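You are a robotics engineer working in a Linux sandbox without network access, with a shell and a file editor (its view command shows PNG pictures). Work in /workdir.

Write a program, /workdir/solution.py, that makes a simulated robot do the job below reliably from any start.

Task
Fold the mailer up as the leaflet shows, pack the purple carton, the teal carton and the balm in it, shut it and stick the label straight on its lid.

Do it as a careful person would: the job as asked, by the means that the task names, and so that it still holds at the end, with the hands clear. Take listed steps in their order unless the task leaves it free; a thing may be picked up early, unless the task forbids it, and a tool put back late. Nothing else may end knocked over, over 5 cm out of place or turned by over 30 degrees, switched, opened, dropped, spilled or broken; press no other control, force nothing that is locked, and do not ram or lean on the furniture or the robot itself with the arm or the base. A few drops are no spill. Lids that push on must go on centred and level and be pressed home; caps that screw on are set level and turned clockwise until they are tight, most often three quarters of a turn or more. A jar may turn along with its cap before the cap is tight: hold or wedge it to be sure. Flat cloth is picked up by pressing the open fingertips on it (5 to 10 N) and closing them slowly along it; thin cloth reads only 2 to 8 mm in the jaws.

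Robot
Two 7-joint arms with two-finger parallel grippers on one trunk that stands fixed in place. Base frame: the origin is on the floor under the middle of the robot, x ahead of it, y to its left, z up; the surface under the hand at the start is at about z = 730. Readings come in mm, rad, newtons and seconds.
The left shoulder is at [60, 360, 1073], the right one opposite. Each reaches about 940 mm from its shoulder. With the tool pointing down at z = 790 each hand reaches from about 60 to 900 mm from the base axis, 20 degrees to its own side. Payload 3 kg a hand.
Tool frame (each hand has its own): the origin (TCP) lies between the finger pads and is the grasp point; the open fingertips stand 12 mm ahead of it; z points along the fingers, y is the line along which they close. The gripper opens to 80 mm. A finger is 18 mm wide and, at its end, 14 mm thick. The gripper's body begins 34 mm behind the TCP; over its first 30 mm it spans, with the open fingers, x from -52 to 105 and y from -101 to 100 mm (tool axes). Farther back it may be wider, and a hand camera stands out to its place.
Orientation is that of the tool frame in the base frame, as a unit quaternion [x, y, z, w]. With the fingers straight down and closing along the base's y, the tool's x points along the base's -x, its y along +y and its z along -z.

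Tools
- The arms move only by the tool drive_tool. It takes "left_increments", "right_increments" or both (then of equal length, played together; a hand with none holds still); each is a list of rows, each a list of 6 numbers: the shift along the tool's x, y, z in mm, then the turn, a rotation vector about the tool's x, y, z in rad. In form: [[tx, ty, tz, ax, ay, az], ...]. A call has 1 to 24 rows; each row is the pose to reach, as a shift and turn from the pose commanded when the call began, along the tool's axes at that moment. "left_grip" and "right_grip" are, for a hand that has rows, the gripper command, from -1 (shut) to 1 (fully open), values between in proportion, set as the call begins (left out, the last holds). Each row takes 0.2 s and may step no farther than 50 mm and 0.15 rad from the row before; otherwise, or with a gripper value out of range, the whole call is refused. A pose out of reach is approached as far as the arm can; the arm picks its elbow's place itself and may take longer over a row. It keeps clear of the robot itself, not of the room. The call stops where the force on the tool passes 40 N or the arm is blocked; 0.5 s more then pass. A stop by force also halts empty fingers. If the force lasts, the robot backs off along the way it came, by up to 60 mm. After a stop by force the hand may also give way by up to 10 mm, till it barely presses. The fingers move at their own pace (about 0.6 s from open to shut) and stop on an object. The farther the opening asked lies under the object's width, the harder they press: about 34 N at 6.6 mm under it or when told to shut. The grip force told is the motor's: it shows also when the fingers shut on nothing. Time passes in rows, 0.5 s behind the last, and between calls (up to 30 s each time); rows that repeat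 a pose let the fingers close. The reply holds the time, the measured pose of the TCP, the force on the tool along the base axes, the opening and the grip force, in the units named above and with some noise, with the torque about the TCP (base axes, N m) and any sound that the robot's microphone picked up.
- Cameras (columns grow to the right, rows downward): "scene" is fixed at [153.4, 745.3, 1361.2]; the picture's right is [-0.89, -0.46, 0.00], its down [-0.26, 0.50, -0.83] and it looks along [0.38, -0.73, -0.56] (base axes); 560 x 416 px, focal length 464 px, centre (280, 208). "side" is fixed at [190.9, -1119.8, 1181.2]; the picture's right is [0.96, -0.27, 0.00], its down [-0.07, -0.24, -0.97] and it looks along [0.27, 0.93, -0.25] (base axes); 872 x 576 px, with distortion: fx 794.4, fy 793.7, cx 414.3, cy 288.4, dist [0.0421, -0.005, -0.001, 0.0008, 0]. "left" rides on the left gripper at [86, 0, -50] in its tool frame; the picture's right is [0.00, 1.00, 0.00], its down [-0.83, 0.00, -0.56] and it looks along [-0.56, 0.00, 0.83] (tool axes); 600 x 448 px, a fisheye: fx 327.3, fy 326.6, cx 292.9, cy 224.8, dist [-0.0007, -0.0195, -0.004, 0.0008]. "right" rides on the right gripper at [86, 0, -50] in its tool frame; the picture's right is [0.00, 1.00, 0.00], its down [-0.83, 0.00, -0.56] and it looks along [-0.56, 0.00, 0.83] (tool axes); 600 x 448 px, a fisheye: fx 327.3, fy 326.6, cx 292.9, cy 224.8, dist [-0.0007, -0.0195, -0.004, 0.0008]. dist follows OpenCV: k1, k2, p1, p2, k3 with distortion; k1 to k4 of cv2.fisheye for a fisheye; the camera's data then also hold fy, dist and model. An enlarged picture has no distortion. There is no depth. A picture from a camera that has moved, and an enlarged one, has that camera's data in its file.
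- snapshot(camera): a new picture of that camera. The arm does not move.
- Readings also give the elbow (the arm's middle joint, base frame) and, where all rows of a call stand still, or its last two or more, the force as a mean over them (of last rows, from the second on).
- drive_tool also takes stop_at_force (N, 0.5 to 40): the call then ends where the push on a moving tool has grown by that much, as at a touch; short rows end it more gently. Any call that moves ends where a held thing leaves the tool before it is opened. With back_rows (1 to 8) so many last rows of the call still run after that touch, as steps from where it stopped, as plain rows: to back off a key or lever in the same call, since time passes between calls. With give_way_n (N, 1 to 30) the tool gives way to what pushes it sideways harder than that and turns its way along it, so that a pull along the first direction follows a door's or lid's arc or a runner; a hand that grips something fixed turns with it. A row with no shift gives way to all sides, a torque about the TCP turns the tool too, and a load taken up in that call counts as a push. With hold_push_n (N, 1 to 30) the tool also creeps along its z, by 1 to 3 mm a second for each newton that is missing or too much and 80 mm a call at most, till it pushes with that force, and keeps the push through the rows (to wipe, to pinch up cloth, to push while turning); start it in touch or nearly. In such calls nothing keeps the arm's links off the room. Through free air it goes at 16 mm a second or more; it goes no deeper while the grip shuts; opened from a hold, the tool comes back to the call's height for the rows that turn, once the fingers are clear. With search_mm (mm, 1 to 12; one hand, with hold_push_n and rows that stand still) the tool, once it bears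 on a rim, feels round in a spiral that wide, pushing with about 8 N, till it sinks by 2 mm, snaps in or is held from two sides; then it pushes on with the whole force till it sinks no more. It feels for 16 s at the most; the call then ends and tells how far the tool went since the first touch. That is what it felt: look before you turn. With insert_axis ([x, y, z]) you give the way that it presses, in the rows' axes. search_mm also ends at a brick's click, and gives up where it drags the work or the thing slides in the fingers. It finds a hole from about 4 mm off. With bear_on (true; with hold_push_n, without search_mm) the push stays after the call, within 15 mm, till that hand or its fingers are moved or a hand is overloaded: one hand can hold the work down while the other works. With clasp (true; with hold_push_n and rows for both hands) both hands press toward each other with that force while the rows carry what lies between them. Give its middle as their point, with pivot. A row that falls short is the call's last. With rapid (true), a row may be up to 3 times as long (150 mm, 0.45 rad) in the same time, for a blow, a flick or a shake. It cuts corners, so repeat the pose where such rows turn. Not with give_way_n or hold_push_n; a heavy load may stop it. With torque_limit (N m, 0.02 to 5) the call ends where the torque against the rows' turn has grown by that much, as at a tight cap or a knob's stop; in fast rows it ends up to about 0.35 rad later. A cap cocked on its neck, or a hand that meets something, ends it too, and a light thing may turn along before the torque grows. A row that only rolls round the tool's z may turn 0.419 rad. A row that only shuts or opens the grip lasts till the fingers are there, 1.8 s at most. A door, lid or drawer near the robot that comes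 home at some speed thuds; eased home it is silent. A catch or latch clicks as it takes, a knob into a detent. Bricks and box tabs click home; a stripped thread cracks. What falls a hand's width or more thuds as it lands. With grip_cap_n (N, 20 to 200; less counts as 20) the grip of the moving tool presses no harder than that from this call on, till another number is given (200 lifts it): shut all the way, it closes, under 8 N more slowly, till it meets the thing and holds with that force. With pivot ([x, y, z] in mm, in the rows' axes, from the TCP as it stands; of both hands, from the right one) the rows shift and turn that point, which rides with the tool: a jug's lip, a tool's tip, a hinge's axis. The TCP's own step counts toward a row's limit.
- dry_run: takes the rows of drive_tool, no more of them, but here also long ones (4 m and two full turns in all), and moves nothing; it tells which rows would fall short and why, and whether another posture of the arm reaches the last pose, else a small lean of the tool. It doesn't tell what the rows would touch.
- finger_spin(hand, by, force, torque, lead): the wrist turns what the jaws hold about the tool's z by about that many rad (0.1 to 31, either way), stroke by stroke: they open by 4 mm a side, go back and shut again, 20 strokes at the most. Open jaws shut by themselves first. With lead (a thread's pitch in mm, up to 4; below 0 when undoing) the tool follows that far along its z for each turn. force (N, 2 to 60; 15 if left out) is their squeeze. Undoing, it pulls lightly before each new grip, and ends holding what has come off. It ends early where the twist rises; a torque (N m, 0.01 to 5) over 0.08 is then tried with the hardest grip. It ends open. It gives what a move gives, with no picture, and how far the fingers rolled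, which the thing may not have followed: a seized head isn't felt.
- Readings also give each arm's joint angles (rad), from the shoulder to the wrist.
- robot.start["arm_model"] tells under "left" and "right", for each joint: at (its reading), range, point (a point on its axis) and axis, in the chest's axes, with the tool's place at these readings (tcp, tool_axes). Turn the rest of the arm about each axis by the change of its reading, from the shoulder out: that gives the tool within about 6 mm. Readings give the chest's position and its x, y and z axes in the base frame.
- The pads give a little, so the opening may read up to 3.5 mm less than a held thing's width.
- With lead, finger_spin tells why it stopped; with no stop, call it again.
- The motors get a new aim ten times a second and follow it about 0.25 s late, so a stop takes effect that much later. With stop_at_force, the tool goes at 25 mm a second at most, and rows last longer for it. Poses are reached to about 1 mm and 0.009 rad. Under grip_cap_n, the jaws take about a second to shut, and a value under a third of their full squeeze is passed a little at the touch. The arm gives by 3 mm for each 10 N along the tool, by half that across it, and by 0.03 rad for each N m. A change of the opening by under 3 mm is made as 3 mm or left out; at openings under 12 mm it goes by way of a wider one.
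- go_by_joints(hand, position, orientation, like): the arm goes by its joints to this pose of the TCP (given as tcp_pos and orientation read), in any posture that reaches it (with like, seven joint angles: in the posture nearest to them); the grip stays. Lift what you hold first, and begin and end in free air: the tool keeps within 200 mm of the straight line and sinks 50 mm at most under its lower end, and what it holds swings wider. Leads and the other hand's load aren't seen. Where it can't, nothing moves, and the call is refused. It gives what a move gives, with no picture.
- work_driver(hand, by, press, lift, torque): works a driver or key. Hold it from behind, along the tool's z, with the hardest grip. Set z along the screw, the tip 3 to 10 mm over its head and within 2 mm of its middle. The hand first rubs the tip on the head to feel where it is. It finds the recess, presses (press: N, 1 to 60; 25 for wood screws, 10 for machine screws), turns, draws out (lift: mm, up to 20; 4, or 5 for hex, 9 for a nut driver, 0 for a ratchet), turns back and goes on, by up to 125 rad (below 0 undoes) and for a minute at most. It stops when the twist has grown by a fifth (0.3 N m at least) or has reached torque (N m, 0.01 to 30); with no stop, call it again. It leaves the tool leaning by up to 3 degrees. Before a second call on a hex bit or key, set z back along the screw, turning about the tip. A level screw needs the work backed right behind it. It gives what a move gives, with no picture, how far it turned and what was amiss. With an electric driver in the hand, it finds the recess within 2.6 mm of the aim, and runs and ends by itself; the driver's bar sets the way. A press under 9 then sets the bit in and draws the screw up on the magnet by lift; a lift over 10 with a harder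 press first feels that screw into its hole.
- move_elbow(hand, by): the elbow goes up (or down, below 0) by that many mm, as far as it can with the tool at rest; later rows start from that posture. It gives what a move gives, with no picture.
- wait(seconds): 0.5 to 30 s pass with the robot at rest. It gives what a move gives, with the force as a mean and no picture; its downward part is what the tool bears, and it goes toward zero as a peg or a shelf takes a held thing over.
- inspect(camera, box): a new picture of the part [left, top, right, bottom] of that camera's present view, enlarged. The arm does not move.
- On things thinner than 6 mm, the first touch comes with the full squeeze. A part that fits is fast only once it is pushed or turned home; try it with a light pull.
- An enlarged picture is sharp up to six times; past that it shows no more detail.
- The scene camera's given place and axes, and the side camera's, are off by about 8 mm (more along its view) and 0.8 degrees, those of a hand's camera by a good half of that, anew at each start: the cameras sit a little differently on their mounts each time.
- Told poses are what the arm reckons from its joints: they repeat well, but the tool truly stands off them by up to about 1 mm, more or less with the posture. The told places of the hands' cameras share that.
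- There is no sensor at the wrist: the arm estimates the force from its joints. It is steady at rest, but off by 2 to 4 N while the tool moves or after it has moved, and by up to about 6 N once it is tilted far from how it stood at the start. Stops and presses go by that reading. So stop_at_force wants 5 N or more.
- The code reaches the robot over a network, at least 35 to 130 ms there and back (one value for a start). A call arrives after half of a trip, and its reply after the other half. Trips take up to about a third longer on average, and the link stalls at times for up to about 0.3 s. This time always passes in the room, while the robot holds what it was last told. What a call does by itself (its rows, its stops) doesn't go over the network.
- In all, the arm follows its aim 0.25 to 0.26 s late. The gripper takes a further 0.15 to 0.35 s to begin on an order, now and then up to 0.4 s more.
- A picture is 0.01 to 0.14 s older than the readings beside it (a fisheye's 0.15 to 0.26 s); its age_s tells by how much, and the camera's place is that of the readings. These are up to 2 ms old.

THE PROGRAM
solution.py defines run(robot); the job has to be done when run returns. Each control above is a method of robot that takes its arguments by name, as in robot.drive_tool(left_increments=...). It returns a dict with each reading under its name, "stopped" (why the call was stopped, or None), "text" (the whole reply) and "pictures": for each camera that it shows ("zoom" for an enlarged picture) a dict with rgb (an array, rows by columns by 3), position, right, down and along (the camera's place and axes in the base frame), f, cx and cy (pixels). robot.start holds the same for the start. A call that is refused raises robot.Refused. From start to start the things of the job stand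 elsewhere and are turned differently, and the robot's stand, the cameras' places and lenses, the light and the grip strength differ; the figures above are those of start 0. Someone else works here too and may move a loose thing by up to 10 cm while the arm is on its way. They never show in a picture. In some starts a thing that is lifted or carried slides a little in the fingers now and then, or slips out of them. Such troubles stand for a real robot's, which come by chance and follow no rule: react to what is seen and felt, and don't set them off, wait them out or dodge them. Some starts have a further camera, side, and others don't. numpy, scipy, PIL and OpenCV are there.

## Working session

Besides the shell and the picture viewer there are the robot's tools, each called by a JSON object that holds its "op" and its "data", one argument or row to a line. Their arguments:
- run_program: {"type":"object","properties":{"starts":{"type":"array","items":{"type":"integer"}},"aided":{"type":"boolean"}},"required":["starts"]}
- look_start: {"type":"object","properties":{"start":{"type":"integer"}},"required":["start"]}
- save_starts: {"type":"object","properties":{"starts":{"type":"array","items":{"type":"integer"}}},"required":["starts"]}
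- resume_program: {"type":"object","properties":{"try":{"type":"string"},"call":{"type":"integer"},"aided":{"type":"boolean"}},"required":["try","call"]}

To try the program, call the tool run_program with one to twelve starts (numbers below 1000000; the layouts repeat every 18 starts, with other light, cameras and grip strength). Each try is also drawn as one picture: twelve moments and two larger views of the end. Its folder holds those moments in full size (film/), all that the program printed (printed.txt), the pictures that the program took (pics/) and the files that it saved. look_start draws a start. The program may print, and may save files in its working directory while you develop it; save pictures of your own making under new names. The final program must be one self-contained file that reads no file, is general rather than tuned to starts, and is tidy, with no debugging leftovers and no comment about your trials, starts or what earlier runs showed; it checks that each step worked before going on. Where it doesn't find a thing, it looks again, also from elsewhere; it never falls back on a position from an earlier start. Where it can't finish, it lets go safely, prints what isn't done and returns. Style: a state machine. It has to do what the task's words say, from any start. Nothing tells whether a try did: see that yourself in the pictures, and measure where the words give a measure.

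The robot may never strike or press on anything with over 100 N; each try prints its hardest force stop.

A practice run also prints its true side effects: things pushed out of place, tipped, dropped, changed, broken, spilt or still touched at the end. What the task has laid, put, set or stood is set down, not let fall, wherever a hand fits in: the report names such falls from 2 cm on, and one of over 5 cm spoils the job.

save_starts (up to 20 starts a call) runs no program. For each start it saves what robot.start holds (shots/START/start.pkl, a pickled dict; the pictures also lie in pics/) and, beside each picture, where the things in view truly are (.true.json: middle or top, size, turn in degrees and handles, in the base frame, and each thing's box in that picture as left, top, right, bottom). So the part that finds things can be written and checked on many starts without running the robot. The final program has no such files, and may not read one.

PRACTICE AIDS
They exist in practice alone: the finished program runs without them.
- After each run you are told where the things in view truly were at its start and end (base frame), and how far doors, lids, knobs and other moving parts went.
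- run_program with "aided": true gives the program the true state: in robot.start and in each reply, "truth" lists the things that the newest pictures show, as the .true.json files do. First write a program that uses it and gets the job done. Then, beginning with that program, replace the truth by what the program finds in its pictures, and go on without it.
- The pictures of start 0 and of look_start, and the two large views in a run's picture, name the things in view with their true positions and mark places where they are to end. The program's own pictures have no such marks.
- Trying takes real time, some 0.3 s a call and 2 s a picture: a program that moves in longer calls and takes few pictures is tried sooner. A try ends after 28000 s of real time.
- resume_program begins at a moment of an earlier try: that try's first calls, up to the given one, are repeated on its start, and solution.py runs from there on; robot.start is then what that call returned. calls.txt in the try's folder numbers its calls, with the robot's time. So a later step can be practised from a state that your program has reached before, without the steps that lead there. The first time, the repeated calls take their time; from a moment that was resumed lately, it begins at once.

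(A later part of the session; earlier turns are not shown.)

```bash
cd /workdir; cat src/g_job.py | sed -n 1,420p
```

```text
# ------------------------------------------------------------------------------------ the job

TRIES = 6
AJAR = 10  # the least opening of the lid that shows in the outline of the box


class Job:
    """The state machine. Each state does one step, checks it and names the state that follows."""

    def __init__(self, robot):
        self.robot, self.arms = robot, Arms(robot)
        self.mounts, self.gains = {s: np.zeros(6) for s in HAND}, {}
        self.mailer = self.room = self.heap = None
        self.goods, self.in_hand = make_goods(), None
        self.unsure = []  # lists of angles that creases may have had since they were last seen
        self.views, self.slant = [], 0

    def run(self, state=("survey",)):
        visits, troubled = Counter(), False
        while state:
            visits[state] += 1
            if visits[state] > TRIES:
                self.give_up(state)
                return
            try:
                if troubled:
                    self.recover(visits[state])
                state, troubled = self.step(state), False
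            except Trouble as trouble:
                troubled = True
                print(f"{state[0]}: {trouble}")

    def step(self, state):
        return getattr(self, state[0])(*state[1:])

    def release(self):
        """Opens the fingers, unless they carry something, and takes the hands up from the work."""
        arms, paths = self.arms, {}
        for s in sorted(HAND, key=lambda s: -arms.pose(s)[2, 3]):
            if arms.pose(s)[2, 3] < TABLE + 195:
                arms.grip(s, max(30, arms.width(s) + 8))
                clear = drawn_back(arms.aim[s], 50)
                paths[s] = [clear, up(clear, max(0, TABLE + 200 - clear[2, 3]))]
        try:
            arms.move(paths, step=25)
        except Trouble:
            for s, path in paths.items():
                try:
                    arms.go(s, path[-1], step=25)
                except Trouble:
                    arms.call("move_elbow", hand=HAND[s], by=300)
                    arms.swing(s, self.aside(s))

    def recover(self, attempt):
        """Lets go and looks at the mailer anew; each attempt begins in another posture."""
        self.release()
        self.arms.usual_roll = ROLLS[(attempt - 1) // 2 % len(ROLLS)]
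        if self.room:
            self.observe()
        self.arms.usual_roll = ROLLS[0]

    def give_up(self, state):
        try:
            if RIGHT in self.arms.carrying:
                self.put_back()
            self.release()
        except Trouble as trouble:
            print(f"The hands could not be drawn back: {trouble}")
        print(f"Not done: {state[0].replace('_', ' ')}, and the steps after it.")

    @staticmethod
    def require(condition, trouble):
        if not condition:
            raise Trouble(trouble)

    # ------------------------------------------------------------------------------ looking

    def pictures(self, sides=(LEFT, RIGHT)):
        self.arms.rest()
        hands = {s: (self.arms.pose(s), self.arms.width(s)) for s in HAND}
        pictures = {s: self.robot.snapshot(camera=HAND[s])["pictures"][HAND[s]] for s in sides}
        return [View(picture, s, hands, self.mounts, self.gains) for s, picture in pictures.items()]

    def lookout(self, s, yaw=80, side=200, height=260):
        x, y = moved(self.mailer.pose, [40, 0, 0])[:2]
        return put(downward(-yaw * s), TIP, [np.clip(x, 450, 600), y + s * side, TABLE + height])

    @staticmethod
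    def aside(s):
        return frame([480, 560 * s, TABLE + 320], downward(-50 * s))

    def withdraw(self, **where):
        """Takes both hands up and apart, to where they look at the mailer from its sides."""
        arms, paths = self.arms, {}
        for s in sorted(HAND, key=lambda s: -arms.aim[s][2, 3]):
            goal = self.lookout(s, **where)
            if arms.twisted(s, 1.2):
                arms.go(s, arms.over(s, goal)[0])
                arms.swing(s, goal)
            path = arms.over(s, goal)[:-1]
            paths[s] = path[1:] if arms.aim[s][2, 3] > TABLE + 190 else path
        arms.move(paths, 80)
        for s in HAND:
            if arms.twisted(s, 0.22):
                arms.swing(s, arms.aim[s])

    def stand_by(self, s):
        """Takes a hand out of the other's way."""
        if apart(self.arms.aim[s], self.aside(s))[0] > 20:
            self.arms.go(s, self.arms.over(s, self.aside(s)))

    def slack(self, mailer):
        """How far each crease may be from its last known angle."""
        def lifted(name):
            return any(abs(mailer.angles[crease]) > 4 for crease in lineage(name))

        slack = {name: 6.0 if lifted(name) else 0.7 for name in mailer.angles}
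        slack.update({name: 10.0 for choice in self.unsure for name in choice[0]})
        return slack

    def locate(self, views):
        """The best fit of the mailer to some views; where it is not as expected, it is searched for."""
        def refined(guess):
            guess = best_folds(views, guess, self.unsure)
            return Fit(views, guess, self.slack(guess))

        fit = refined(self.mailer)
        if fit.share < 0.8:
            fit = max(fit, refined(search_mailer(views, self.mailer)), key=lambda f: f.share)
        return fit

    def observe(self):
        """Finds the mailer and its folds anew, from further viewpoints if need be."""
        self.views = []
        for where in ({}, {"yaw": 40, "side": 170, "height": 330}, {"yaw": 110, "side": 240, "height": 240}):
            self.withdraw(**where)
            self.views = self.views[-2:] + self.pictures()
            fit = self.locate(self.views)
            if fit.share > 0.65 and fit.doubt < 1.5:
                self.mailer, self.unsure = fit.mailer, []
                return
        raise Trouble("the mailer is not found")

    def confirm(self):
        """A last look before the hands touch the mailer: it must still lie where it was seen."""
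        arms, known = self.arms, self.mailer.place

        def unmoved(mailer):
            return np.hypot(*(mailer.place - known)[:2]) < 4 and abs(mailer.place[2] - known[2]) < 2.5

        fit = Fit(self.pictures(), self.mailer, self.slack(self.mailer), reaches=(8, 5, 3, 2))
        if sum(fit.expected.values()) < 25 or fit.share > 0.45 and unmoved(fit.mailer):
            return
        poses, widths = dict(arms.aim), dict(arms.aimed_width)
        self.observe()
        self.require(unmoved(self.mailer), "the mailer has been moved")
        arms.both(lambda s: arms.over(s, poses[s]), widths)

    def hover(self, poses, width=None, **options):
        """Brings hands from above to poses near the mailer, and makes sure that it is still there."""
        self.arms.move({s: self.arms.over(s, pose) for s, pose in poses.items()}, width, **options)
        self.confirm()

    def pinch(self, s):
        self.arms.grip(s, 0)
        self.require(self.arms.width(s) < 14, "the fingers do not close on the board")

    def angle(self, *crease):
        return self.mailer.angles[crease if len(crease) > 1 else crease[0]]

    def expect(self, angles, *choices):
        self.mailer = self.mailer.copy(angles=angles)
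        self.unsure += choices

    # ------------------------------------------------------------------------------- states

    def survey(self):
        """Finds the blank, the table's edge and the label, and calibrates the hand cameras."""
        arms, views = self.arms, []
        for x, y, yaw, lean, z in ((400, 185, 0, 14, 360), (520, 200, 80, 0, 290)):
            arms.both(lambda s: frame([x, 90 + s * y, TABLE + z], downward(-yaw * s, lean)), 80)
            views += self.pictures()
        for s in HAND:
            self.mounts[s][:] = 0
        self.mailer = Fit(views, find_blank(views), calibrate=True).mailer
        x, y = moved(self.mailer.pose, [40, 0, 0])[:2]
        for dx, dy, yaw, z in ((-50, 150, 50, 180), (70, 210, 0, 290)):
            arms.both(lambda s: frame([max(440, x + dx), min(y, 220) + s * dy, TABLE + z], downward(-yaw * s)))
            views += self.pictures()
        fit = Fit(views, self.mailer, calibrate=True, reaches=(10, 7, 5, 3, 3, 2, 2))
        self.require(fit.share > 0.6, "the blank is not found")
        edge = find_table_edge(views)
        self.require(edge, "the table's edge is not found")
        label = find_label(views, Plan(edge, 900, -500, 700, 4))
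        self.require(label is not None, "the label is not found")
        self.mailer, self.room = fit.mailer, Room(edge, label)
        self.room.update(views, self.mailer)
        if self.room.cloth_near(self.mailer):
            self.heap = self.room.plan.points[self.room.cloth > 0].mean(0)
            cloth = self.see_cloth()
            if len(cloth.contact):
                self.heap = cloth.middle
                return ("free_blank", 0)
        return ("slide_to_edge",)

    def see_cloth(self):
        arms = self.arms
        arms.go(LEFT, arms.over(LEFT, frame([*self.heap - (40, 90), TABLE + 330], downward(0, 10))), 80)
        return Cloth(*self.pictures([LEFT]), self.mailer)

    def free_blank(self, attempt):
        """Slides the blank away from a cloth that touches it."""
        contact = self.see_cloth().contact
        if not len(contact):
            return ("replace_cloth",)
        self.drag([self.room.way_out(self.mailer, contact)])
        self.observe()
        return ("unhook_cloth", attempt)

    def unhook_cloth(self, attempt):
        """If the cloth has come along, one hand holds the blank while the other peels the hem back onto its heap."""
        arms, cloth = self.arms, self.see_cloth()
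        if not len(cloth.contact) or attempt == TRIES:
            return ("replace_cloth",)
        point, inward = cloth.hem(LEFT if attempt % 3 == 2 else RIGHT)
        along, back = cloth.along_rim(point, inward), unit(self.heap - cloth.contact.mean(0))

        def hem(place, z):
            return put(downward(bearing(inward) % 180 - 90), TIP, [*place, TABLE + z])

        def peeled(distance, z):
            return hem(point + 7 * inward + distance * along, z)

        hold = touching(downward(90, 8, -15), [*cloth.contact.mean(0) - 200 * back, TABLE + CARD])
        self.hover({LEFT: peeled(0, 90), RIGHT: up(hold, 90)}, {LEFT: 50, RIGHT: 0})
        arms.move({LEFT: peeled(0, 20), RIGHT: up(hold, 20)}, step=15)
        arms.go(LEFT, peeled(0, 0), step=4)
        arms.grip(LEFT, 0)
        arms.go(LEFT, peeled(0, 10))
        arms.press(RIGHT, hold, 8)
        path = [peeled(*p) for p in ((8, 26), (25, 38), (60, 48), (130, 55))]
        arms.pull(LEFT, path + [hem(self.heap + 45 * back, 100), hem(self.heap + 35 * back, 55)], 14)
        arms.go(RIGHT, up(hold, 30))
        self.drop_cloth()
        self.observe()
        return ("free_blank", attempt + 1)

    def drop_cloth(self):
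        """Lets the cloth go; while it clings to a finger, the fingers shut and open again low over its heap."""
        arms = self.arms
        high = up(arms.aim[LEFT], TABLE + 240 - arms.aim[LEFT][2, 3])
        for _ in range(TRIES):
            arms.grip(LEFT, 80)
            arms.go(LEFT, high, step=20)
            if not self.pictures([LEFT])[0].draped(arms.pose(LEFT), arms.width(LEFT)):
                return
            high = frame([*self.heap, high[2, 3]], high[:3, :3])
            arms.go(LEFT, [high, up(high, -120)], step=20)
            arms.grip(LEFT, 0)
        raise Trouble("the cloth clings to a finger")

    def replace_cloth(self):
        """Draws a cloth that has been dragged along back to where it lay."""
        arms = self.arms
        for _ in range(3):
            cloth = self.see_cloth()
            shift = self.heap - cloth.middle
            if not cloth.patch.any() or np.linalg.norm(shift) < 30:
                break
            start, end = (put(downward(0), TIP, [*place, TABLE + 30])
                          for place in (cloth.middle, self.heap + 10 * unit(shift)))
            arms.go(LEFT, up(start, 50), 50)
            arms.go(LEFT, up(start, -24), step=6, stop_at_force=8)
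            arms.grip(LEFT, 0)
            arms.pull(LEFT, [start, end], 14)
            self.drop_cloth()
        return ("slide_to_edge",)

    def slide_to_edge(self):
        """Slides the blank square to the robot, with its front wall over the table's edge."""
        edge = self.room.edge
        for _ in range(10):
            goal = self.room.best_place("front", x_range=(edge + 80, edge + 110))
            x, y, yaw = self.mailer.place
            overhang = edge - moved(self.mailer.pose, [-LID_HINGE, -42, 0])[0]
            if abs(wrap(yaw)) < 4 and 9 < overhang < 50 and abs(x - goal[0]) < 25 and abs(y - goal[1]) < 20:
                return ("fold_front",)
            self.drag(self.room.route(self.mailer.place, goal)[1:6])
            self.observe()
            self.room.update(self.views, self.mailer)
        raise Trouble("the blank does not follow the fingers")

    def drag(self, places):
        arms, start = self.arms, self.mailer.place
        across = spin((0, 0, 1), -start[2] - wrap(places[-1][2] - start[2]) / 2)

        def hand(s, place, z):
            return on_table(*place) @ frame([30, 0, 0], across) @ touching(downward(-90 * s, 8), [0, s * 130, z])

        self.hover({s: hand(s, start, 90) for s in HAND}, 0)
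        arms.both(lambda s: hand(s, start, 10))
        arms.both(lambda s: hand(s, start, -2), step=3)
        arms.both(lambda s: [hand(s, place, -2) for place in places], step=8, turn=0.03)
        self.mailer = self.mailer.copy(places[-1])
        arms.both(lambda s: hand(s, places[-1], 60))

    def fold_front(self):
        """One hand holds the blank down; a finger of the other lifts the front wall and overbends it."""
        if self.angle("front") > 76:
            return ("make_room", "lid", "fold_wings")
        if self.angle("front") < 12 and moved(self.mailer.pose, [-LID_HINGE, -42, 0])[0] > self.room.edge - 6:
            return ("slide_to_edge",)
        arms, box, gap, start = self.arms, self.mailer.pose, 56, max(0, self.angle("front") - 5)
        hold = box @ touching(downward(-90, -5, 22), [39, 55, 2], 80)

        def lift(a, bite=0.0):
            depth, radius = (7, 62.5 - bite) if a <= 78 else (0, np.interp(a, [78, 110], [55.5, 46]))
            place = [-HALF_DEPTH - radius * cos(a) - 1.5 * sin(a), -42, 1.5 + radius * sin(a) - 1.5 * cos(a)]
            return box @ put(downward(90, -12, -15), [0, gap / 2, 12 - depth], place)

        self.hover({LEFT: up(hold, 80), RIGHT: up(lift(start, -8), 80)}, {LEFT: 80, RIGHT: gap})
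        arms.move({LEFT: up(hold, 8), RIGHT: up(lift(start, -8), 20)})
        arms.press(LEFT, hold, 8)
        self.expect({"front": 85}, sweep_of("front", 0, 100))
        arms.go(RIGHT, [lift(start, bite) for bite in (-8, 0, 3)], step=8)
        angles = [a for a in (5, 10, 15, 20, 30, 40, 50, 60, 70, 78, 90, 100, 110, 120, 130, 152) if a > start]
        arms.go(RIGHT, [lift(a, np.interp(a, [15, 45], [3, 0])) for a in angles], step=8)
        arms.wait(6)
        arms.go(RIGHT, [lift(a) for a in (137, 122, 107, 92)] + [lift(70, -6)], step=14)
        arms.both(lambda s: up(arms.aim[s], 90))
        self.observe()
        self.require(self.angle("front") > 76, "the front wall does not stand")
        return ("make_room", "lid", "fold_wings")

    def make_room(self, part, *then):
        """Slides the mailer by its front wall to where the next part of the job has room."""
        arms = self.arms
        for _ in range(3):
            start, goal = self.mailer.place, self.room.best_place(part)
            if np.abs(start[:2] - goal[:2]).max() < 9 and abs(wrap(start[2] - goal[2])) < 3:
                break
            pinch = front_pinch(RIGHT, -32, self.angle("front"), z=40)
            watch = self.lookout(LEFT, side=220 + max(0, goal[1] - start[1]))
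            self.hover({LEFT: watch, RIGHT: up(self.mailer.pose @ pinch, 70)}, {RIGHT: 44}, grip_cap_n=200)
            arms.go(RIGHT, self.mailer.pose @ pinch, step=15)
            self.pinch(RIGHT)
            arms.go(RIGHT, on_table(*goal) @ pinch, step=10, turn=0.04)
            self.mailer = self.mailer.copy(goal)
            arms.let_go(RIGHT)
            self.observe()
            self.room.update(self.views, self.mailer)
        return then

    def fold_wings(self):
        """Both hands squeeze the lid's wings up by their edges, then push them over."""
        arms, box, u, length, gap = self.arms, self.mailer.pose, 198, 54, 60

        def least():
            return min(self.angle("wing", s) for s in HAND)

        def edge(s, a, bite):
            place = [u, s * (WING_HINGE + (length - bite) * cos(a) + 1.5 * sin(a)), (length - bite) * sin(a) + 0.5]
            return box @ put(downward(0, 0, s * 4), [0, s * gap / 2, 12], place)

        def push(s, a, radius, lower=12.0):
            place = [u, s * (WING_HINGE + radius * cos(a) + 1.5 * sin(a)), max(1, 1.5 + radius * sin(a) - 1.5 * cos(a) - lower)]
            return box @ put(downward(-90 * s, 0, s * max(0, a - 90) * 0.2), [-9, 0, 12], place)

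        if least() > 80:
            return ("fold_back",)
        if least() < 6:
            self.hover({s: up(edge(s, 0, -6), 60) for s in HAND}, gap)
            arms.both(lambda s: up(edge(s, 0, -6), 6))
            self.expect({("wing", s): 10 for s in HAND}, *(sweep_of(("wing", s), 0, 30) for s in HAND))
            arms.both(lambda s: [edge(s, 0, -6), edge(s, 0, 6.5)], step=4)
            arms.both(lambda s: [edge(s, a, 6.5) for a in (8, 16, 24, 31)], step=5)
            arms.both(lambda s: [edge(s, 20, 1), edge(s, 12, -8), up(edge(s, 12, -8), 35)], step=12)
            self.observe()
            self.require(least() >= 6, "a wing does not rise")
            box = self.mailer.pose
        self.hover({s: up(push(s, 0, length + 6), 60) for s in HAND}, 0)
        arms.both(lambda s: up(push(s, 0, length + 6), 8))
        arms.both(lambda s: push(s, 0, length + 6), step=4)
        self.expect({("wing", s): 96 for s in HAND}, *(sweep_of(("wing", s), 0, 120, 12) for s in HAND))
        arms.both(lambda s: [push(s, a, length - bite) for a, bite in ((5, 1), (15, 2), (30, 2), (45, 1), (60, 0), (75, 0))]
                  + [push(s, a, 42, 0) for a in (90, 100, 110, 120, 130, 140, 150, 158, 162, 165, 167, 169)], step=8)
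        arms.wait(2)
        arms.both(lambda s: [push(s, a, 42, 0) for a in (160, 140, 120, 100, 80)] + [up(push(s, 80, 42, 0), 40)], step=16)
        self.observe()
        self.require(least() > 80, "a wing does not stand")
        return ("fold_back",)

    def fold_back(self):
        """Breaks the creases of the back wall first, takes a new grip and then overbends them."""
        if self.angle("back") < 6:
            self.carry_lid(25, (8, 16, 24, 32, 40, 50, 60, 70), 2, (45, 20))
        if self.angle("back") < 58:
            self.carry_lid(-27, (16, 24, 32, 40, 50, 65, 80, 100, 115, 128, 140, 150), 7, (130, 110, 90))
        self.require(self.angle("back") >= 58, "the back wall does not stand")
        return ("make_room", "sides", "fold_ears", RIGHT)

    def carry_lid(self, hold_at, forth, seconds, back):
        """One hand holds the base down; the other carries the level lid over it by a wing, and back."""
        arms, box = self.arms, self.mailer.pose
        start, slope = self.angle("back"), self.angle("back") + self.angle("lid")
        hold = box @ touching(downward(0, -6, 3.5), [hold_at, 11, CARD], 80)

        def wing(wall, lid_slope=0.0):
            return box @ lid_frame(wall, lid_slope) @ put(downward(0, 24), TIP, [LID_HINGE + 52, WING_HINGE, 19])

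        self.hover({LEFT: up(wing(start, slope), 80), RIGHT: up(hold, 100)}, {LEFT: 40, RIGHT: 80})
        arms.move({LEFT: wing(start, slope), RIGHT: up(hold, 10)}, step=15)
        self.pinch(LEFT)
        arms.press(RIGHT, hold, 9)
        self.expect({"back": 0.8 * back[-1], "lid": -back[-1], ("wing", LEFT): 90}, back_shapes())
        arms.go(LEFT, [wing(a) for a in forth if a > start], step=5)
        arms.wait(seconds)
        arms.go(LEFT, [wing(a) for a in back], step=10)
        arms.let_go(LEFT)
```

```bash
cd /workdir; cat src/g_job.py | sed -n 420,820p
```

```text
        arms.let_go(LEFT)
        arms.go(RIGHT, up(hold, 110))
        self.observe()

    def fold_ears(self, s):
        """One hand holds the far side flap down while the other twists both ears of a side in."""
        def standing_out():
            return [end for end in (FRONT, BACK) if self.angle("ear", s, end) < 72]

        if standing_out():
            arms = self.arms
            hold = self.mailer.pose @ touching(downward(90 * s, 8, s * 15), [0, -s * 195, CARD])
            self.hover({-s: up(hold, 90)}, 0)
            arms.go(-s, up(hold, 12))
            arms.press(-s, hold, 8)
            for end in standing_out():
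                self.twist_ear(s, end)
            arms.go(-s, up(hold, 110))
            self.observe()
            self.require(not standing_out(), "an ear still stands out")
        return ("fold_ears", LEFT) if s == RIGHT else ("crease_side", RIGHT)

    def twist_ear(self, s, end):
        arms, box, wall, now = self.arms, self.mailer.pose, self.angle(WALL[end]), self.angle("ear", s, end)
        yaw, lean, least = {(LEFT, BACK): (-90, 12, -15), (RIGHT, BACK): (90, 12, -15),
                            (LEFT, FRONT): (90, 0, 14), (RIGHT, FRONT): (90, 0, -4)}[s, end]
        start = max(now, least)

        def ear(turn, wall_angle=87.0):
            swing = about((0, 0, s * end), (end * HALF_DEPTH, s * EAR_HINGE, 0), turn)
            return box @ wall_frame(end, wall_angle) @ swing @ put(
                downward(yaw, 0, s * lean), TIP, [end * HALF_DEPTH, s * (EAR_HINGE + 34), 40])

        arms.go(s, arms.over(s, up(ear(start, wall + 3), 75), TABLE + 150), 60)
        arms.go(s, ear(start, wall + 3), step=15)
        self.pinch(s)
        self.expect({("ear", s, end): 81}, sweep_of(("ear", s, end), -9, 90, 15))
        arms.go(s, [ear(a) for a in np.linspace(start, 140, 9)], turn=0.13)
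        arms.wait(5)
        arms.go(s, [ear(a) for a in np.linspace(140, 84, 4)])
        arms.let_go(s, 24)

    def crease_side(self, s):
        """Rolls the box over a side's crease by its front wall, so that the side flap stays lifted."""
        if self.angle("outer", s) < 22:
            arms, box = self.arms, self.mailer.pose
            pinch = front_pinch(LEFT, -s * 45, self.angle("front") + 1, z=17)

            def rolled(a):
                return box @ up(about((-s, 0, 0), (0, s * HALF_WIDTH, CARD / 2), a) @ pinch, -2 * min(1, a / 20))

            self.stand_by(RIGHT)
            if s == LEFT:
                arms.swing(LEFT, self.lookout(LEFT), roll=-1.05)
            self.hover({LEFT: up(rolled(0), 90)}, 40)
            arms.go(LEFT, up(rolled(0), 12), step=20)
            arms.go(LEFT, rolled(0), step=6)
            self.pinch(LEFT)
            self.expect({("outer", s): 39}, sweep_of(("outer", s), 0, 60))
            arms.go(LEFT, [rolled(a) for a in range(8, 81, 8)], step=14)
            arms.wait(6)
            arms.go(LEFT, [rolled(a) for a in range(72, -1, -8)], step=22)
            arms.let_go(LEFT, rise=65)
            self.observe()
            self.require(self.angle("outer", s) >= 22, "a side flap stays flat")
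        return ("crease_side", LEFT) if s == RIGHT else ("make_room", "sides", "roll_side", RIGHT)

    def roll_side(self, s):
        """Stands a side wall up, rolls its inner half over the ears and presses its tabs home."""
        if self.angle("outer", s) < 22:
            return ("crease_side", s)
        if not self.locked(s):
            arms, box, helper = self.arms, self.mailer.pose, -s
            back, slope = self.angle("back"), self.angle("back") + self.angle("lid")

            def finger(outer, fold, distance, gap, lean, with_back):
                v, z = side_point(outer, fold, distance)
                return box @ put(downward(0, 0, s * lean), [0, -s * (gap / 2 + FINGER * with_back), 12], [0, s * v, z])

            def wing(a):
                return box @ lid_frame(a, slope + a - back) @ put(downward(0, 22), TIP, [LID_HINGE + 54, helper * WING_HINGE, 22])

            hold = box @ front_pinch(helper, helper * 66, 89, 8, 38)
            start = finger(min(30, self.angle("outer", s) - 6), 0, 64, 0, 0, 1)
            self.hover({helper: up(hold, 70), s: up(start, 80)}, {helper: 44, s: 0}, grip_cap_n=200)
            arms.move({helper: hold, s: start}, step=15)
            self.pinch(helper)
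            arms.go(helper, up(hold, -2))
            self.expect(side_shapes(s)[-1] | {"back": 88, "front": 88, ("ear", s, FRONT): 90, ("ear", s, BACK): 90}, side_shapes(s))
            arms.go(s, [finger(*p, 1) for p in ((39, 0, 50, 0, 0), (55, 2, 50, 0, 4), (70, 6, 51, 0, 8), (85, 12, 52, 0, 12))], step=8)
            arms.go(s, [finger(87, fold, 52, 64, 15, 1) for fold in (30, 45, 60)], 64, step=6)
            if back < 83:
                arms.let_go(helper, rise=75)
                arms.go(helper, up(wing(back), 70), 40)
                arms.go(helper, wing(back), step=15)
                self.pinch(helper)
                arms.go(helper, wing(91), step=8)
            arms.go(s, [finger(outer, fold, 39, 64, 15, 0) for outer, fold in ((87, 78), (87, 92), (88, 105))], step=5)
            for fold, distance, gap, lean in ((120, 40, 50, 12), (135, 41, 41, 9), (150, 41, 33, 6), (165, 40, 23, 2)):
                arms.go(s, [finger(89, fold, distance, gap, lean, 0)] * 2, gap, step=6)
                if fold == 135 and back >= 83:
                    self.step_aside(helper)
            self.seat(s, held=back < 83)
            self.observe()
            self.require(self.locked(s), "a side wall is not locked")
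        return ("roll_side", LEFT) if s == RIGHT else ("make_room", "shutting", "pick", 0)

    def locked(self, s):
        return self.angle("outer", s) > 82 and self.angle("top", s) + self.angle("inner", s) > 160

    def step_aside(self, s, width=30):
        self.arms.grip(s, width)
        clear, axes = drawn_back(self.arms.aim[s], 42), self.mailer.pose[:3, :3]
        self.arms.go(s, [frame(axes @ shift) @ clear for shift in ((0, 0, 0), (0, s * 60, 15), (0, s * 170, 110))])

    def seat(self, s, held):
        """Squeezes a rolled wall flat and pushes it down till its tabs click into their slots."""
        arms, box = self.arms, self.mailer.pose

        def wall(z, rock=0):
            return box @ put(downward(0, rock), TIP, [0, s * 94.7, z])

        arms.go(s, [wall(z) for z in (24, 24, 25, 26)], 0)
        for _ in range(5):
            if arms.width(s) < 10.5:
                break
            arms.go(s, [wall(26, rock) for rock in (4, -4, 0)], turn=0.05)
        arms.go(s, [wall(24)] * 2, grip_cap_n=20)
        for _ in range(3):
            rocking = [arms.aim[s] @ about((0, 1, 0), TIP, a) for a in (0, 0, 0, 0, 0, 0, 2, 4, 2, 0, -2, -4, -2, 0)]
            arms.go(s, rocking, hold_push_n=26)
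            arms.aim[s] = up(arms.pose(s), -arms.force(s)[2] / STIFFNESS)
            if "click" in arms.last["text"]:
                break
        arms.go(s, wall(18), step=5, grip_cap_n=200)
        if held:
            self.step_aside(-s)
        arms.grip(s, 26)
        arms.go(s, wall(100))

    def approach(self, good):
        """Looks for one of the goods beside the mailer, brings the hand over it and makes sure that it is still there."""
        arms, plan, y = self.arms, Plan(self.room.edge, 950, -480, 350, 3), self.mailer.place[1] - 310
        for x, yaw in ((680, 0), (680, 120), (560, -50), (720, 60), (480, 30)):
            arms.go(RIGHT, arms.over(RIGHT, frame([x, y, TABLE + 290], downward(yaw))), 80)
            if good.find(*self.pictures([RIGHT]), plan, self.mailer):
                arms.go(RIGHT, arms.over(RIGHT, up(self.grasp(good), 100), TABLE + 170), 42, grip_cap_n=20)
                if good.shows(*self.pictures([RIGHT]), 8):
                    return
        raise Trouble(f"the {good.name} is not found")

    def packed(self, good):
        """Looks into the box, if need be from a second side, as a top may glare."""
        arms = self.arms
        for yaw, v in ((0, 0), (70, -40)):
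            arms.go(RIGHT, arms.over(RIGHT, self.mailer.pose @ put(downward(yaw), TIP, [10, v, 195])), 80)
            if good.share_in(*self.pictures([RIGHT]), self.mailer) > 0.35:
                return True
        return False

    def grasp(self, good):
        return put(downward((good.place[2] + 60) % 180 - 60), TIP, [*good.place[:2], good.top - GRASP_DEPTH])

    def pick(self, number):
        """Takes one of the goods by its sides and lifts it, unless it lies in the box."""
        arms, good = self.arms, self.goods[number]
        self.stand_by(LEFT)
        if good.lifted and self.packed(good):
            return ("pick", number + 1) if number + 1 < len(self.goods) else ("crease_tuck",)
        self.approach(good)
        grasp = self.grasp(good)
        arms.go(RIGHT, arms.over(RIGHT, up(grasp, 25), TABLE + 100))
        arms.go(RIGHT, grasp, step=10)
        arms.grip(RIGHT, 0)
        self.require(abs(arms.width(RIGHT) - good.size[1]) < 6, f"the {good.name} is not in the fingers")
        good.lifted, self.in_hand = True, good
        arms.carrying.add(RIGHT)
        return ("lay_in", number)

    def lay_in(self, number):
        """Carries the held thing round the open lid and sets it down in its berth."""
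        arms, good = self.arms, self.goods[number]
        if RIGHT in arms.carrying and arms.width(RIGHT) > 15:
            berth, beside = (self.mailer.pose @ put(downward(0), TIP, place)
                             for place in ([3, good.berth, 23.5], [10, -165, 110]))
            arms.go(RIGHT, arms.over(RIGHT, beside, TABLE + 122) + [up(berth, 87)], step=30)
            self.confirm()
            arms.go(RIGHT, up(berth, 30), step=25)
            arms.go(RIGHT, berth, step=10)
        arms.carrying.clear()
        arms.grip(RIGHT, 33)
        arms.go(RIGHT, up(arms.aim[RIGHT], 70))
        return ("pick", number)

    def put_back(self):
        arms, grasp = self.arms, self.grasp(self.in_hand)
        arms.go(RIGHT, arms.over(RIGHT, up(grasp, 20)))
        arms.go(RIGHT, grasp, step=10)
        arms.carrying.clear()

    def opening(self):
        return 180 - self.angle("back") - self.angle("lid")

    def hold_box(self, other, width):
        """The right hand pinches the right side wall while the left comes to a pose."""
        arms, hold = self.arms, self.mailer.pose @ put(downward(0, -20), TIP, [-38, -94.7, 40])
        self.hover({RIGHT: drawn_back(hold, 80), LEFT: other}, {RIGHT: 30, LEFT: width}, grip_cap_n=200)
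        arms.go(RIGHT, hold, step=15)
        self.pinch(RIGHT)
        arms.go(RIGHT, up(hold, -2))

    def crease_tuck(self):
        """Lifts the lid by its tuck flap, pinches the flap and bends it over."""
        self.observe()
        if self.angle("tuck") > 50:
            return ("shut_lid",)
        arms, box, gap, v = self.arms, self.mailer.pose, 56, 40

        def far(point, lean):
            return box @ lid_finger(point, v, gap / 2, lean)

        def ramp(opening, lean):
            return far(on_tuck(opening, 0, 56) - 15 * lid_way(90 + lean), lean)

        def pinch(opening, fold):
            return box @ lid_finger(on_tuck(opening, fold, 35, 0), v, 0, opening - fold - 90)

        self.hold_box(far((250, 170), 10), gap)
        arms.go(LEFT, far((250, 100), 25))
        self.expect({"tuck": 71, "lid": -73}, sweep_of("lid", -100, -40), sweep_of("tuck", 0, 90, 15))
        arms.go(LEFT, [far((248, 45), 28), ramp(183, 28), ramp(170, 30), ramp(160, 34), ramp(150, 38), pinch(131, 0)], step=12)
        self.pinch(LEFT)
        arms.go(LEFT, [pinch(*p) for p in ((138, 15), (146, 32), (154, 50), (162, 70))], step=12, turn=0.1)
        self.step_aside(RIGHT, 26)
        arms.go(LEFT, [pinch(*p) for p in ((168, 90), (173, 108), (176, 126))], step=12, turn=0.1)
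        arms.wait(3)
        arms.go(LEFT, [pinch(168, 100), pinch(160, 75)], step=12)
        arms.grip(LEFT, 30)
        arms.go(LEFT, drawn_back(arms.aim[LEFT], 50))
        self.observe()
        self.require(self.angle("tuck") > 50, "the tuck flap is not creased")
        return ("shut_lid",)

    def shut_lid(self):
        """Brings the lid over by its tuck flap, steers the flap behind the front wall and presses the lid home."""
        if self.opening() < 25:
            return ("press_lid", "take_label")
        arms, box = self.arms, self.mailer.pose

        def behind(opening, fold, v=40.0):
            return box @ lid_finger(on_tuck(opening, fold, 44), v, -20 - FINGER)

        def hooked(opening, fold, v, gap=40):
            return box @ lid_finger(on_tuck(opening, fold, 31), v, -gap / 2)

        def astride(opening, fold, on_flap, on_top):
            flap, top = on_tuck(opening, fold, on_flap), on_lid(opening, on_top)
            return box @ lid_finger((flap + top) / 2, 32, 0, -bearing(top - flap)), np.linalg.norm(top - flap)

        def pressing(opening, gap):
            return box @ lid_finger(on_lid(opening, 62), 32, gap / 2)

        opening, fold = self.opening(), self.angle("tuck")
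        if opening > 104:
            start = min(opening + 4, 170)
            self.hold_box(up(behind(start, 55), 60), 40)
            arms.go(LEFT, behind(start, 55), step=15)
            path = ((168, 72), (165, 85), (160, 94), (153, 102), (145, 102), (130, 102), (115, 102), (103, 102))
            arms.go(LEFT, [behind(*p) for p in path if p[0] < start] + [hooked(101, 102, 40), hooked(90, 102, 40)], step=10)
            self.step_aside(RIGHT, 26)
        else:
            start = hooked(opening + 2, fold - 10, 36)
            self.hover({LEFT: up(start, 50), RIGHT: self.lookout(RIGHT, side=280)}, {LEFT: 40})
            arms.go(LEFT, start, step=10)
        self.expect({"lid": 90, "back": 90, "tuck": 89}, sweep_of("lid", -90, 90), sweep_of("tuck", 60, 100))
        path = ((85, 101, 40), (78, 96, 37), (70, 90, 34), (62, 86, 32))
        arms.go(LEFT, [hooked(*p) for p in path if p[0] < opening] or arms.aim[LEFT], step=10)
        stop = box @ put(spin((1, 0, 0), 24) @ downward(180, 38), [-9, 0, 12], [64, -33, 40])
        beside = [frame(box[:3, :3] @ shift) @ stop for shift in ((25, -190, 90), (25, -60, 35), (13, 0, 2))]
        away = box @ frame([110, -270, 230], downward(130))
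        arms.swing(RIGHT, away)
        arms.go(RIGHT, beside, 80)
        arms.go(RIGHT, stop, step=5)
        arms.go(LEFT, [hooked(min(60, opening), 96, 32, 44), hooked(min(55, opening), 104, 32, 44)], 44, step=10)
        for shape in ((50, 110, 34, 38), (40, 116, 34, 48), (33, 118, 34, 55), (26, 118, 32, 60), (19, 114, 29, 62)):
            pose, gap = astride(*shape)
            arms.go(LEFT, pose, gap, step=5)
        arms.go(LEFT, pressing(17, gap + 14), gap + 14, step=5)
        arms.go(LEFT, [pressing(a, 80) for a in (17, 16, 14, 10, 5, 0, -2, -4)], 80, step=4)
        arms.wait(3)
        arms.go(LEFT, pressing(3, 80), step=2)
        arms.go(LEFT, up(arms.aim[LEFT], 120))
        arms.go(RIGHT, beside[::-1] + [away])
        self.observe()
        self.require(self.opening() < AJAR, "the lid does not stay shut")
        return ("take_label",)

    def press_lid(self, *then):
        """Presses a lid home that stands ajar."""
        if self.opening() >= AJAR:
            arms, box = self.arms, self.mailer.pose
            path = [box @ lid_finger(on_lid(a, 25), 40, 0) for a in (self.opening() + 10, 0, -3)]
            self.hover({LEFT: up(path[0], 40)}, 0)
            arms.go(LEFT, path, step=4)
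            arms.wait(3)
            arms.go(LEFT, path[::-1], step=4)
            self.expect({"lid": 90, "back": 90}, sweep_of("lid", 40, 90))
            self.observe()
            self.require(self.opening() < AJAR, "the lid does not stay shut")
        return then

    def take_label(self):
        """Pinches the label's free end and peels it off the feeder."""
        arms = self.arms
        self.stand_by(RIGHT)
        arms.swing(RIGHT, frame([-80, -240, 0]) @ self.aside(RIGHT), roll=1.2)  # its shoulder gives the left wrist room
        for _ in range(3):
            seen = self.room.label
            arms.go(LEFT, arms.over(LEFT, put(downward(seen[2] - 90), TIP, [seen[0] + 30, seen[1] + 30, TABLE + 210])), 40)
            found = find_label(self.pictures([LEFT]), Plan(seen[0] - 200, seen[0] + 200, seen[1] - 200, seen[1] + 200, 3))
            self.require(found is not None, "the label is not found")
            self.room.label = found
            if np.hypot(*(found - seen)[:2]) < 25:
                break
        label = on_table(*self.room.label, TABLE + LABEL_HEIGHT)
        for self.slant in (0, 8, 14, 17, 20):
            grasp = label @ label_pinch([-31, 0, 0], self.slant)
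            if arms.reaches(LEFT, [frame([-4, -4, z]) @ grasp for z in (70, 0)]):
                break
        arms.go(LEFT, [up(grasp, 70), up(grasp, 35)], 62)
        arms.go(LEFT, grasp, step=10)
        arms.grip(LEFT, 0, grip_cap_n=20)
        arms.go(LEFT, up(grasp, 70), step=5)
        carried = self.mailer.pose @ label_pinch([*LABEL_BERTH, 200], self.slant)
        arms.go(LEFT, [frame([40, 40, 125]) @ grasp, carried])
        arms.swing(RIGHT, self.aside(RIGHT))
        arms.go(RIGHT, arms.over(RIGHT, self.mailer.pose @ BESIDE_LID))
        _, contrast = fit_rectangle(self.pictures([RIGHT]), self.room.label, LABEL, label[2, 3])
        self.require(contrast < 0.25, "the label is still on the feeder")
        arms.carrying.add(LEFT)
        return ("lay_label",)

    def lay_label(self):
        """Lays the label on the lid from its far end on, pins it and draws the fingers out from under it."""
        arms, box, (u, v) = self.arms, self.mailer.pose, LABEL_BERTH
        if LEFT not in arms.carrying:
            return ("press_label",)

        def laying(back, height):
            return box @ label_pinch([u + 45 - back, v + 1, LID_TOP - 0.5 + height + 6.5 * sin(self.slant)], self.slant)

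        pin, away = box @ touching(downward(180, 38, -15), [u + 23, v, LID_TOP]), box @ BESIDE_LID
        beside = [frame(box[:3, :3] @ shift) @ pin for shift in ((60, -120, 90), (20, -20, 30))]
        arms.go(LEFT, arms.over(LEFT, laying(49, 120)))
        arms.go(RIGHT, arms.over(RIGHT, away))
        self.confirm()
        arms.go(LEFT, laying(49, 70))
        arms.go(LEFT, [laying(*p) for p in ((49, 58), (53, 53), (61, 44), (67, 33), (71, 22), (73, 12))], step=5)
        arms.go(RIGHT, beside + [up(pin, 8)], 0)
        arms.go(RIGHT, up(pin, -4), step=3)
        arms.carrying.clear()
        arms.go(LEFT, [laying(73, 12), laying(70, 15), laying(67.5, 17.5)], 16)
        arms.go(LEFT, laying(100, 17.5), step=3)
        arms.go(LEFT, [laying(115, 50), laying(100, 150)], step=20)
        arms.go(RIGHT, [up(pin, 12)] + beside[::-1] + [away])
        self.observe()
        return ("press_label",)

    def stuck_label(self):
        """Where the label lies on the lid, in the mailer's frame."""
        guess = [*moved(self.mailer.pose, [*LABEL_BERTH, 0])[:2], self.mailer.place[2]]
        place, contrast = fit_rectangle(self.views, guess, LABEL, TABLE + LID_TOP, 20, np.arange(-20, 20.5))
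        self.require(contrast > 0.11, "the label is not on the lid")
        return place

    def press_label(self):
        """Presses the label down all along its length."""
        arms, label = self.arms, on_table(*self.stuck_label())
        spots = [label @ put(downward(180), TIP, [along, 0, LID_TOP - 0.5]) for along in (36, 18, 0, -18, -37)]
        arms.go(RIGHT, arms.over(RIGHT, up(spots[0], 40)), 18)
        for spot in spots:
            arms.go(RIGHT, [up(spot, 20), up(spot, 8)], step=20)
            arms.go(RIGHT, [up(spot, -4)] * 2, step=4)
            arms.go(RIGHT, up(spot, 20))
        return ("check",)

    def check(self):
        """A last look at the lid and the label."""
        self.observe()
        if self.opening() >= AJAR:
            return ("press_lid", "check")
        self.require(abs(wrap(self.stuck_label()[2] - self.mailer.place[2])) < 5, "the label is askew")
        return None


def run(robot):
    Job(robot).run()
```

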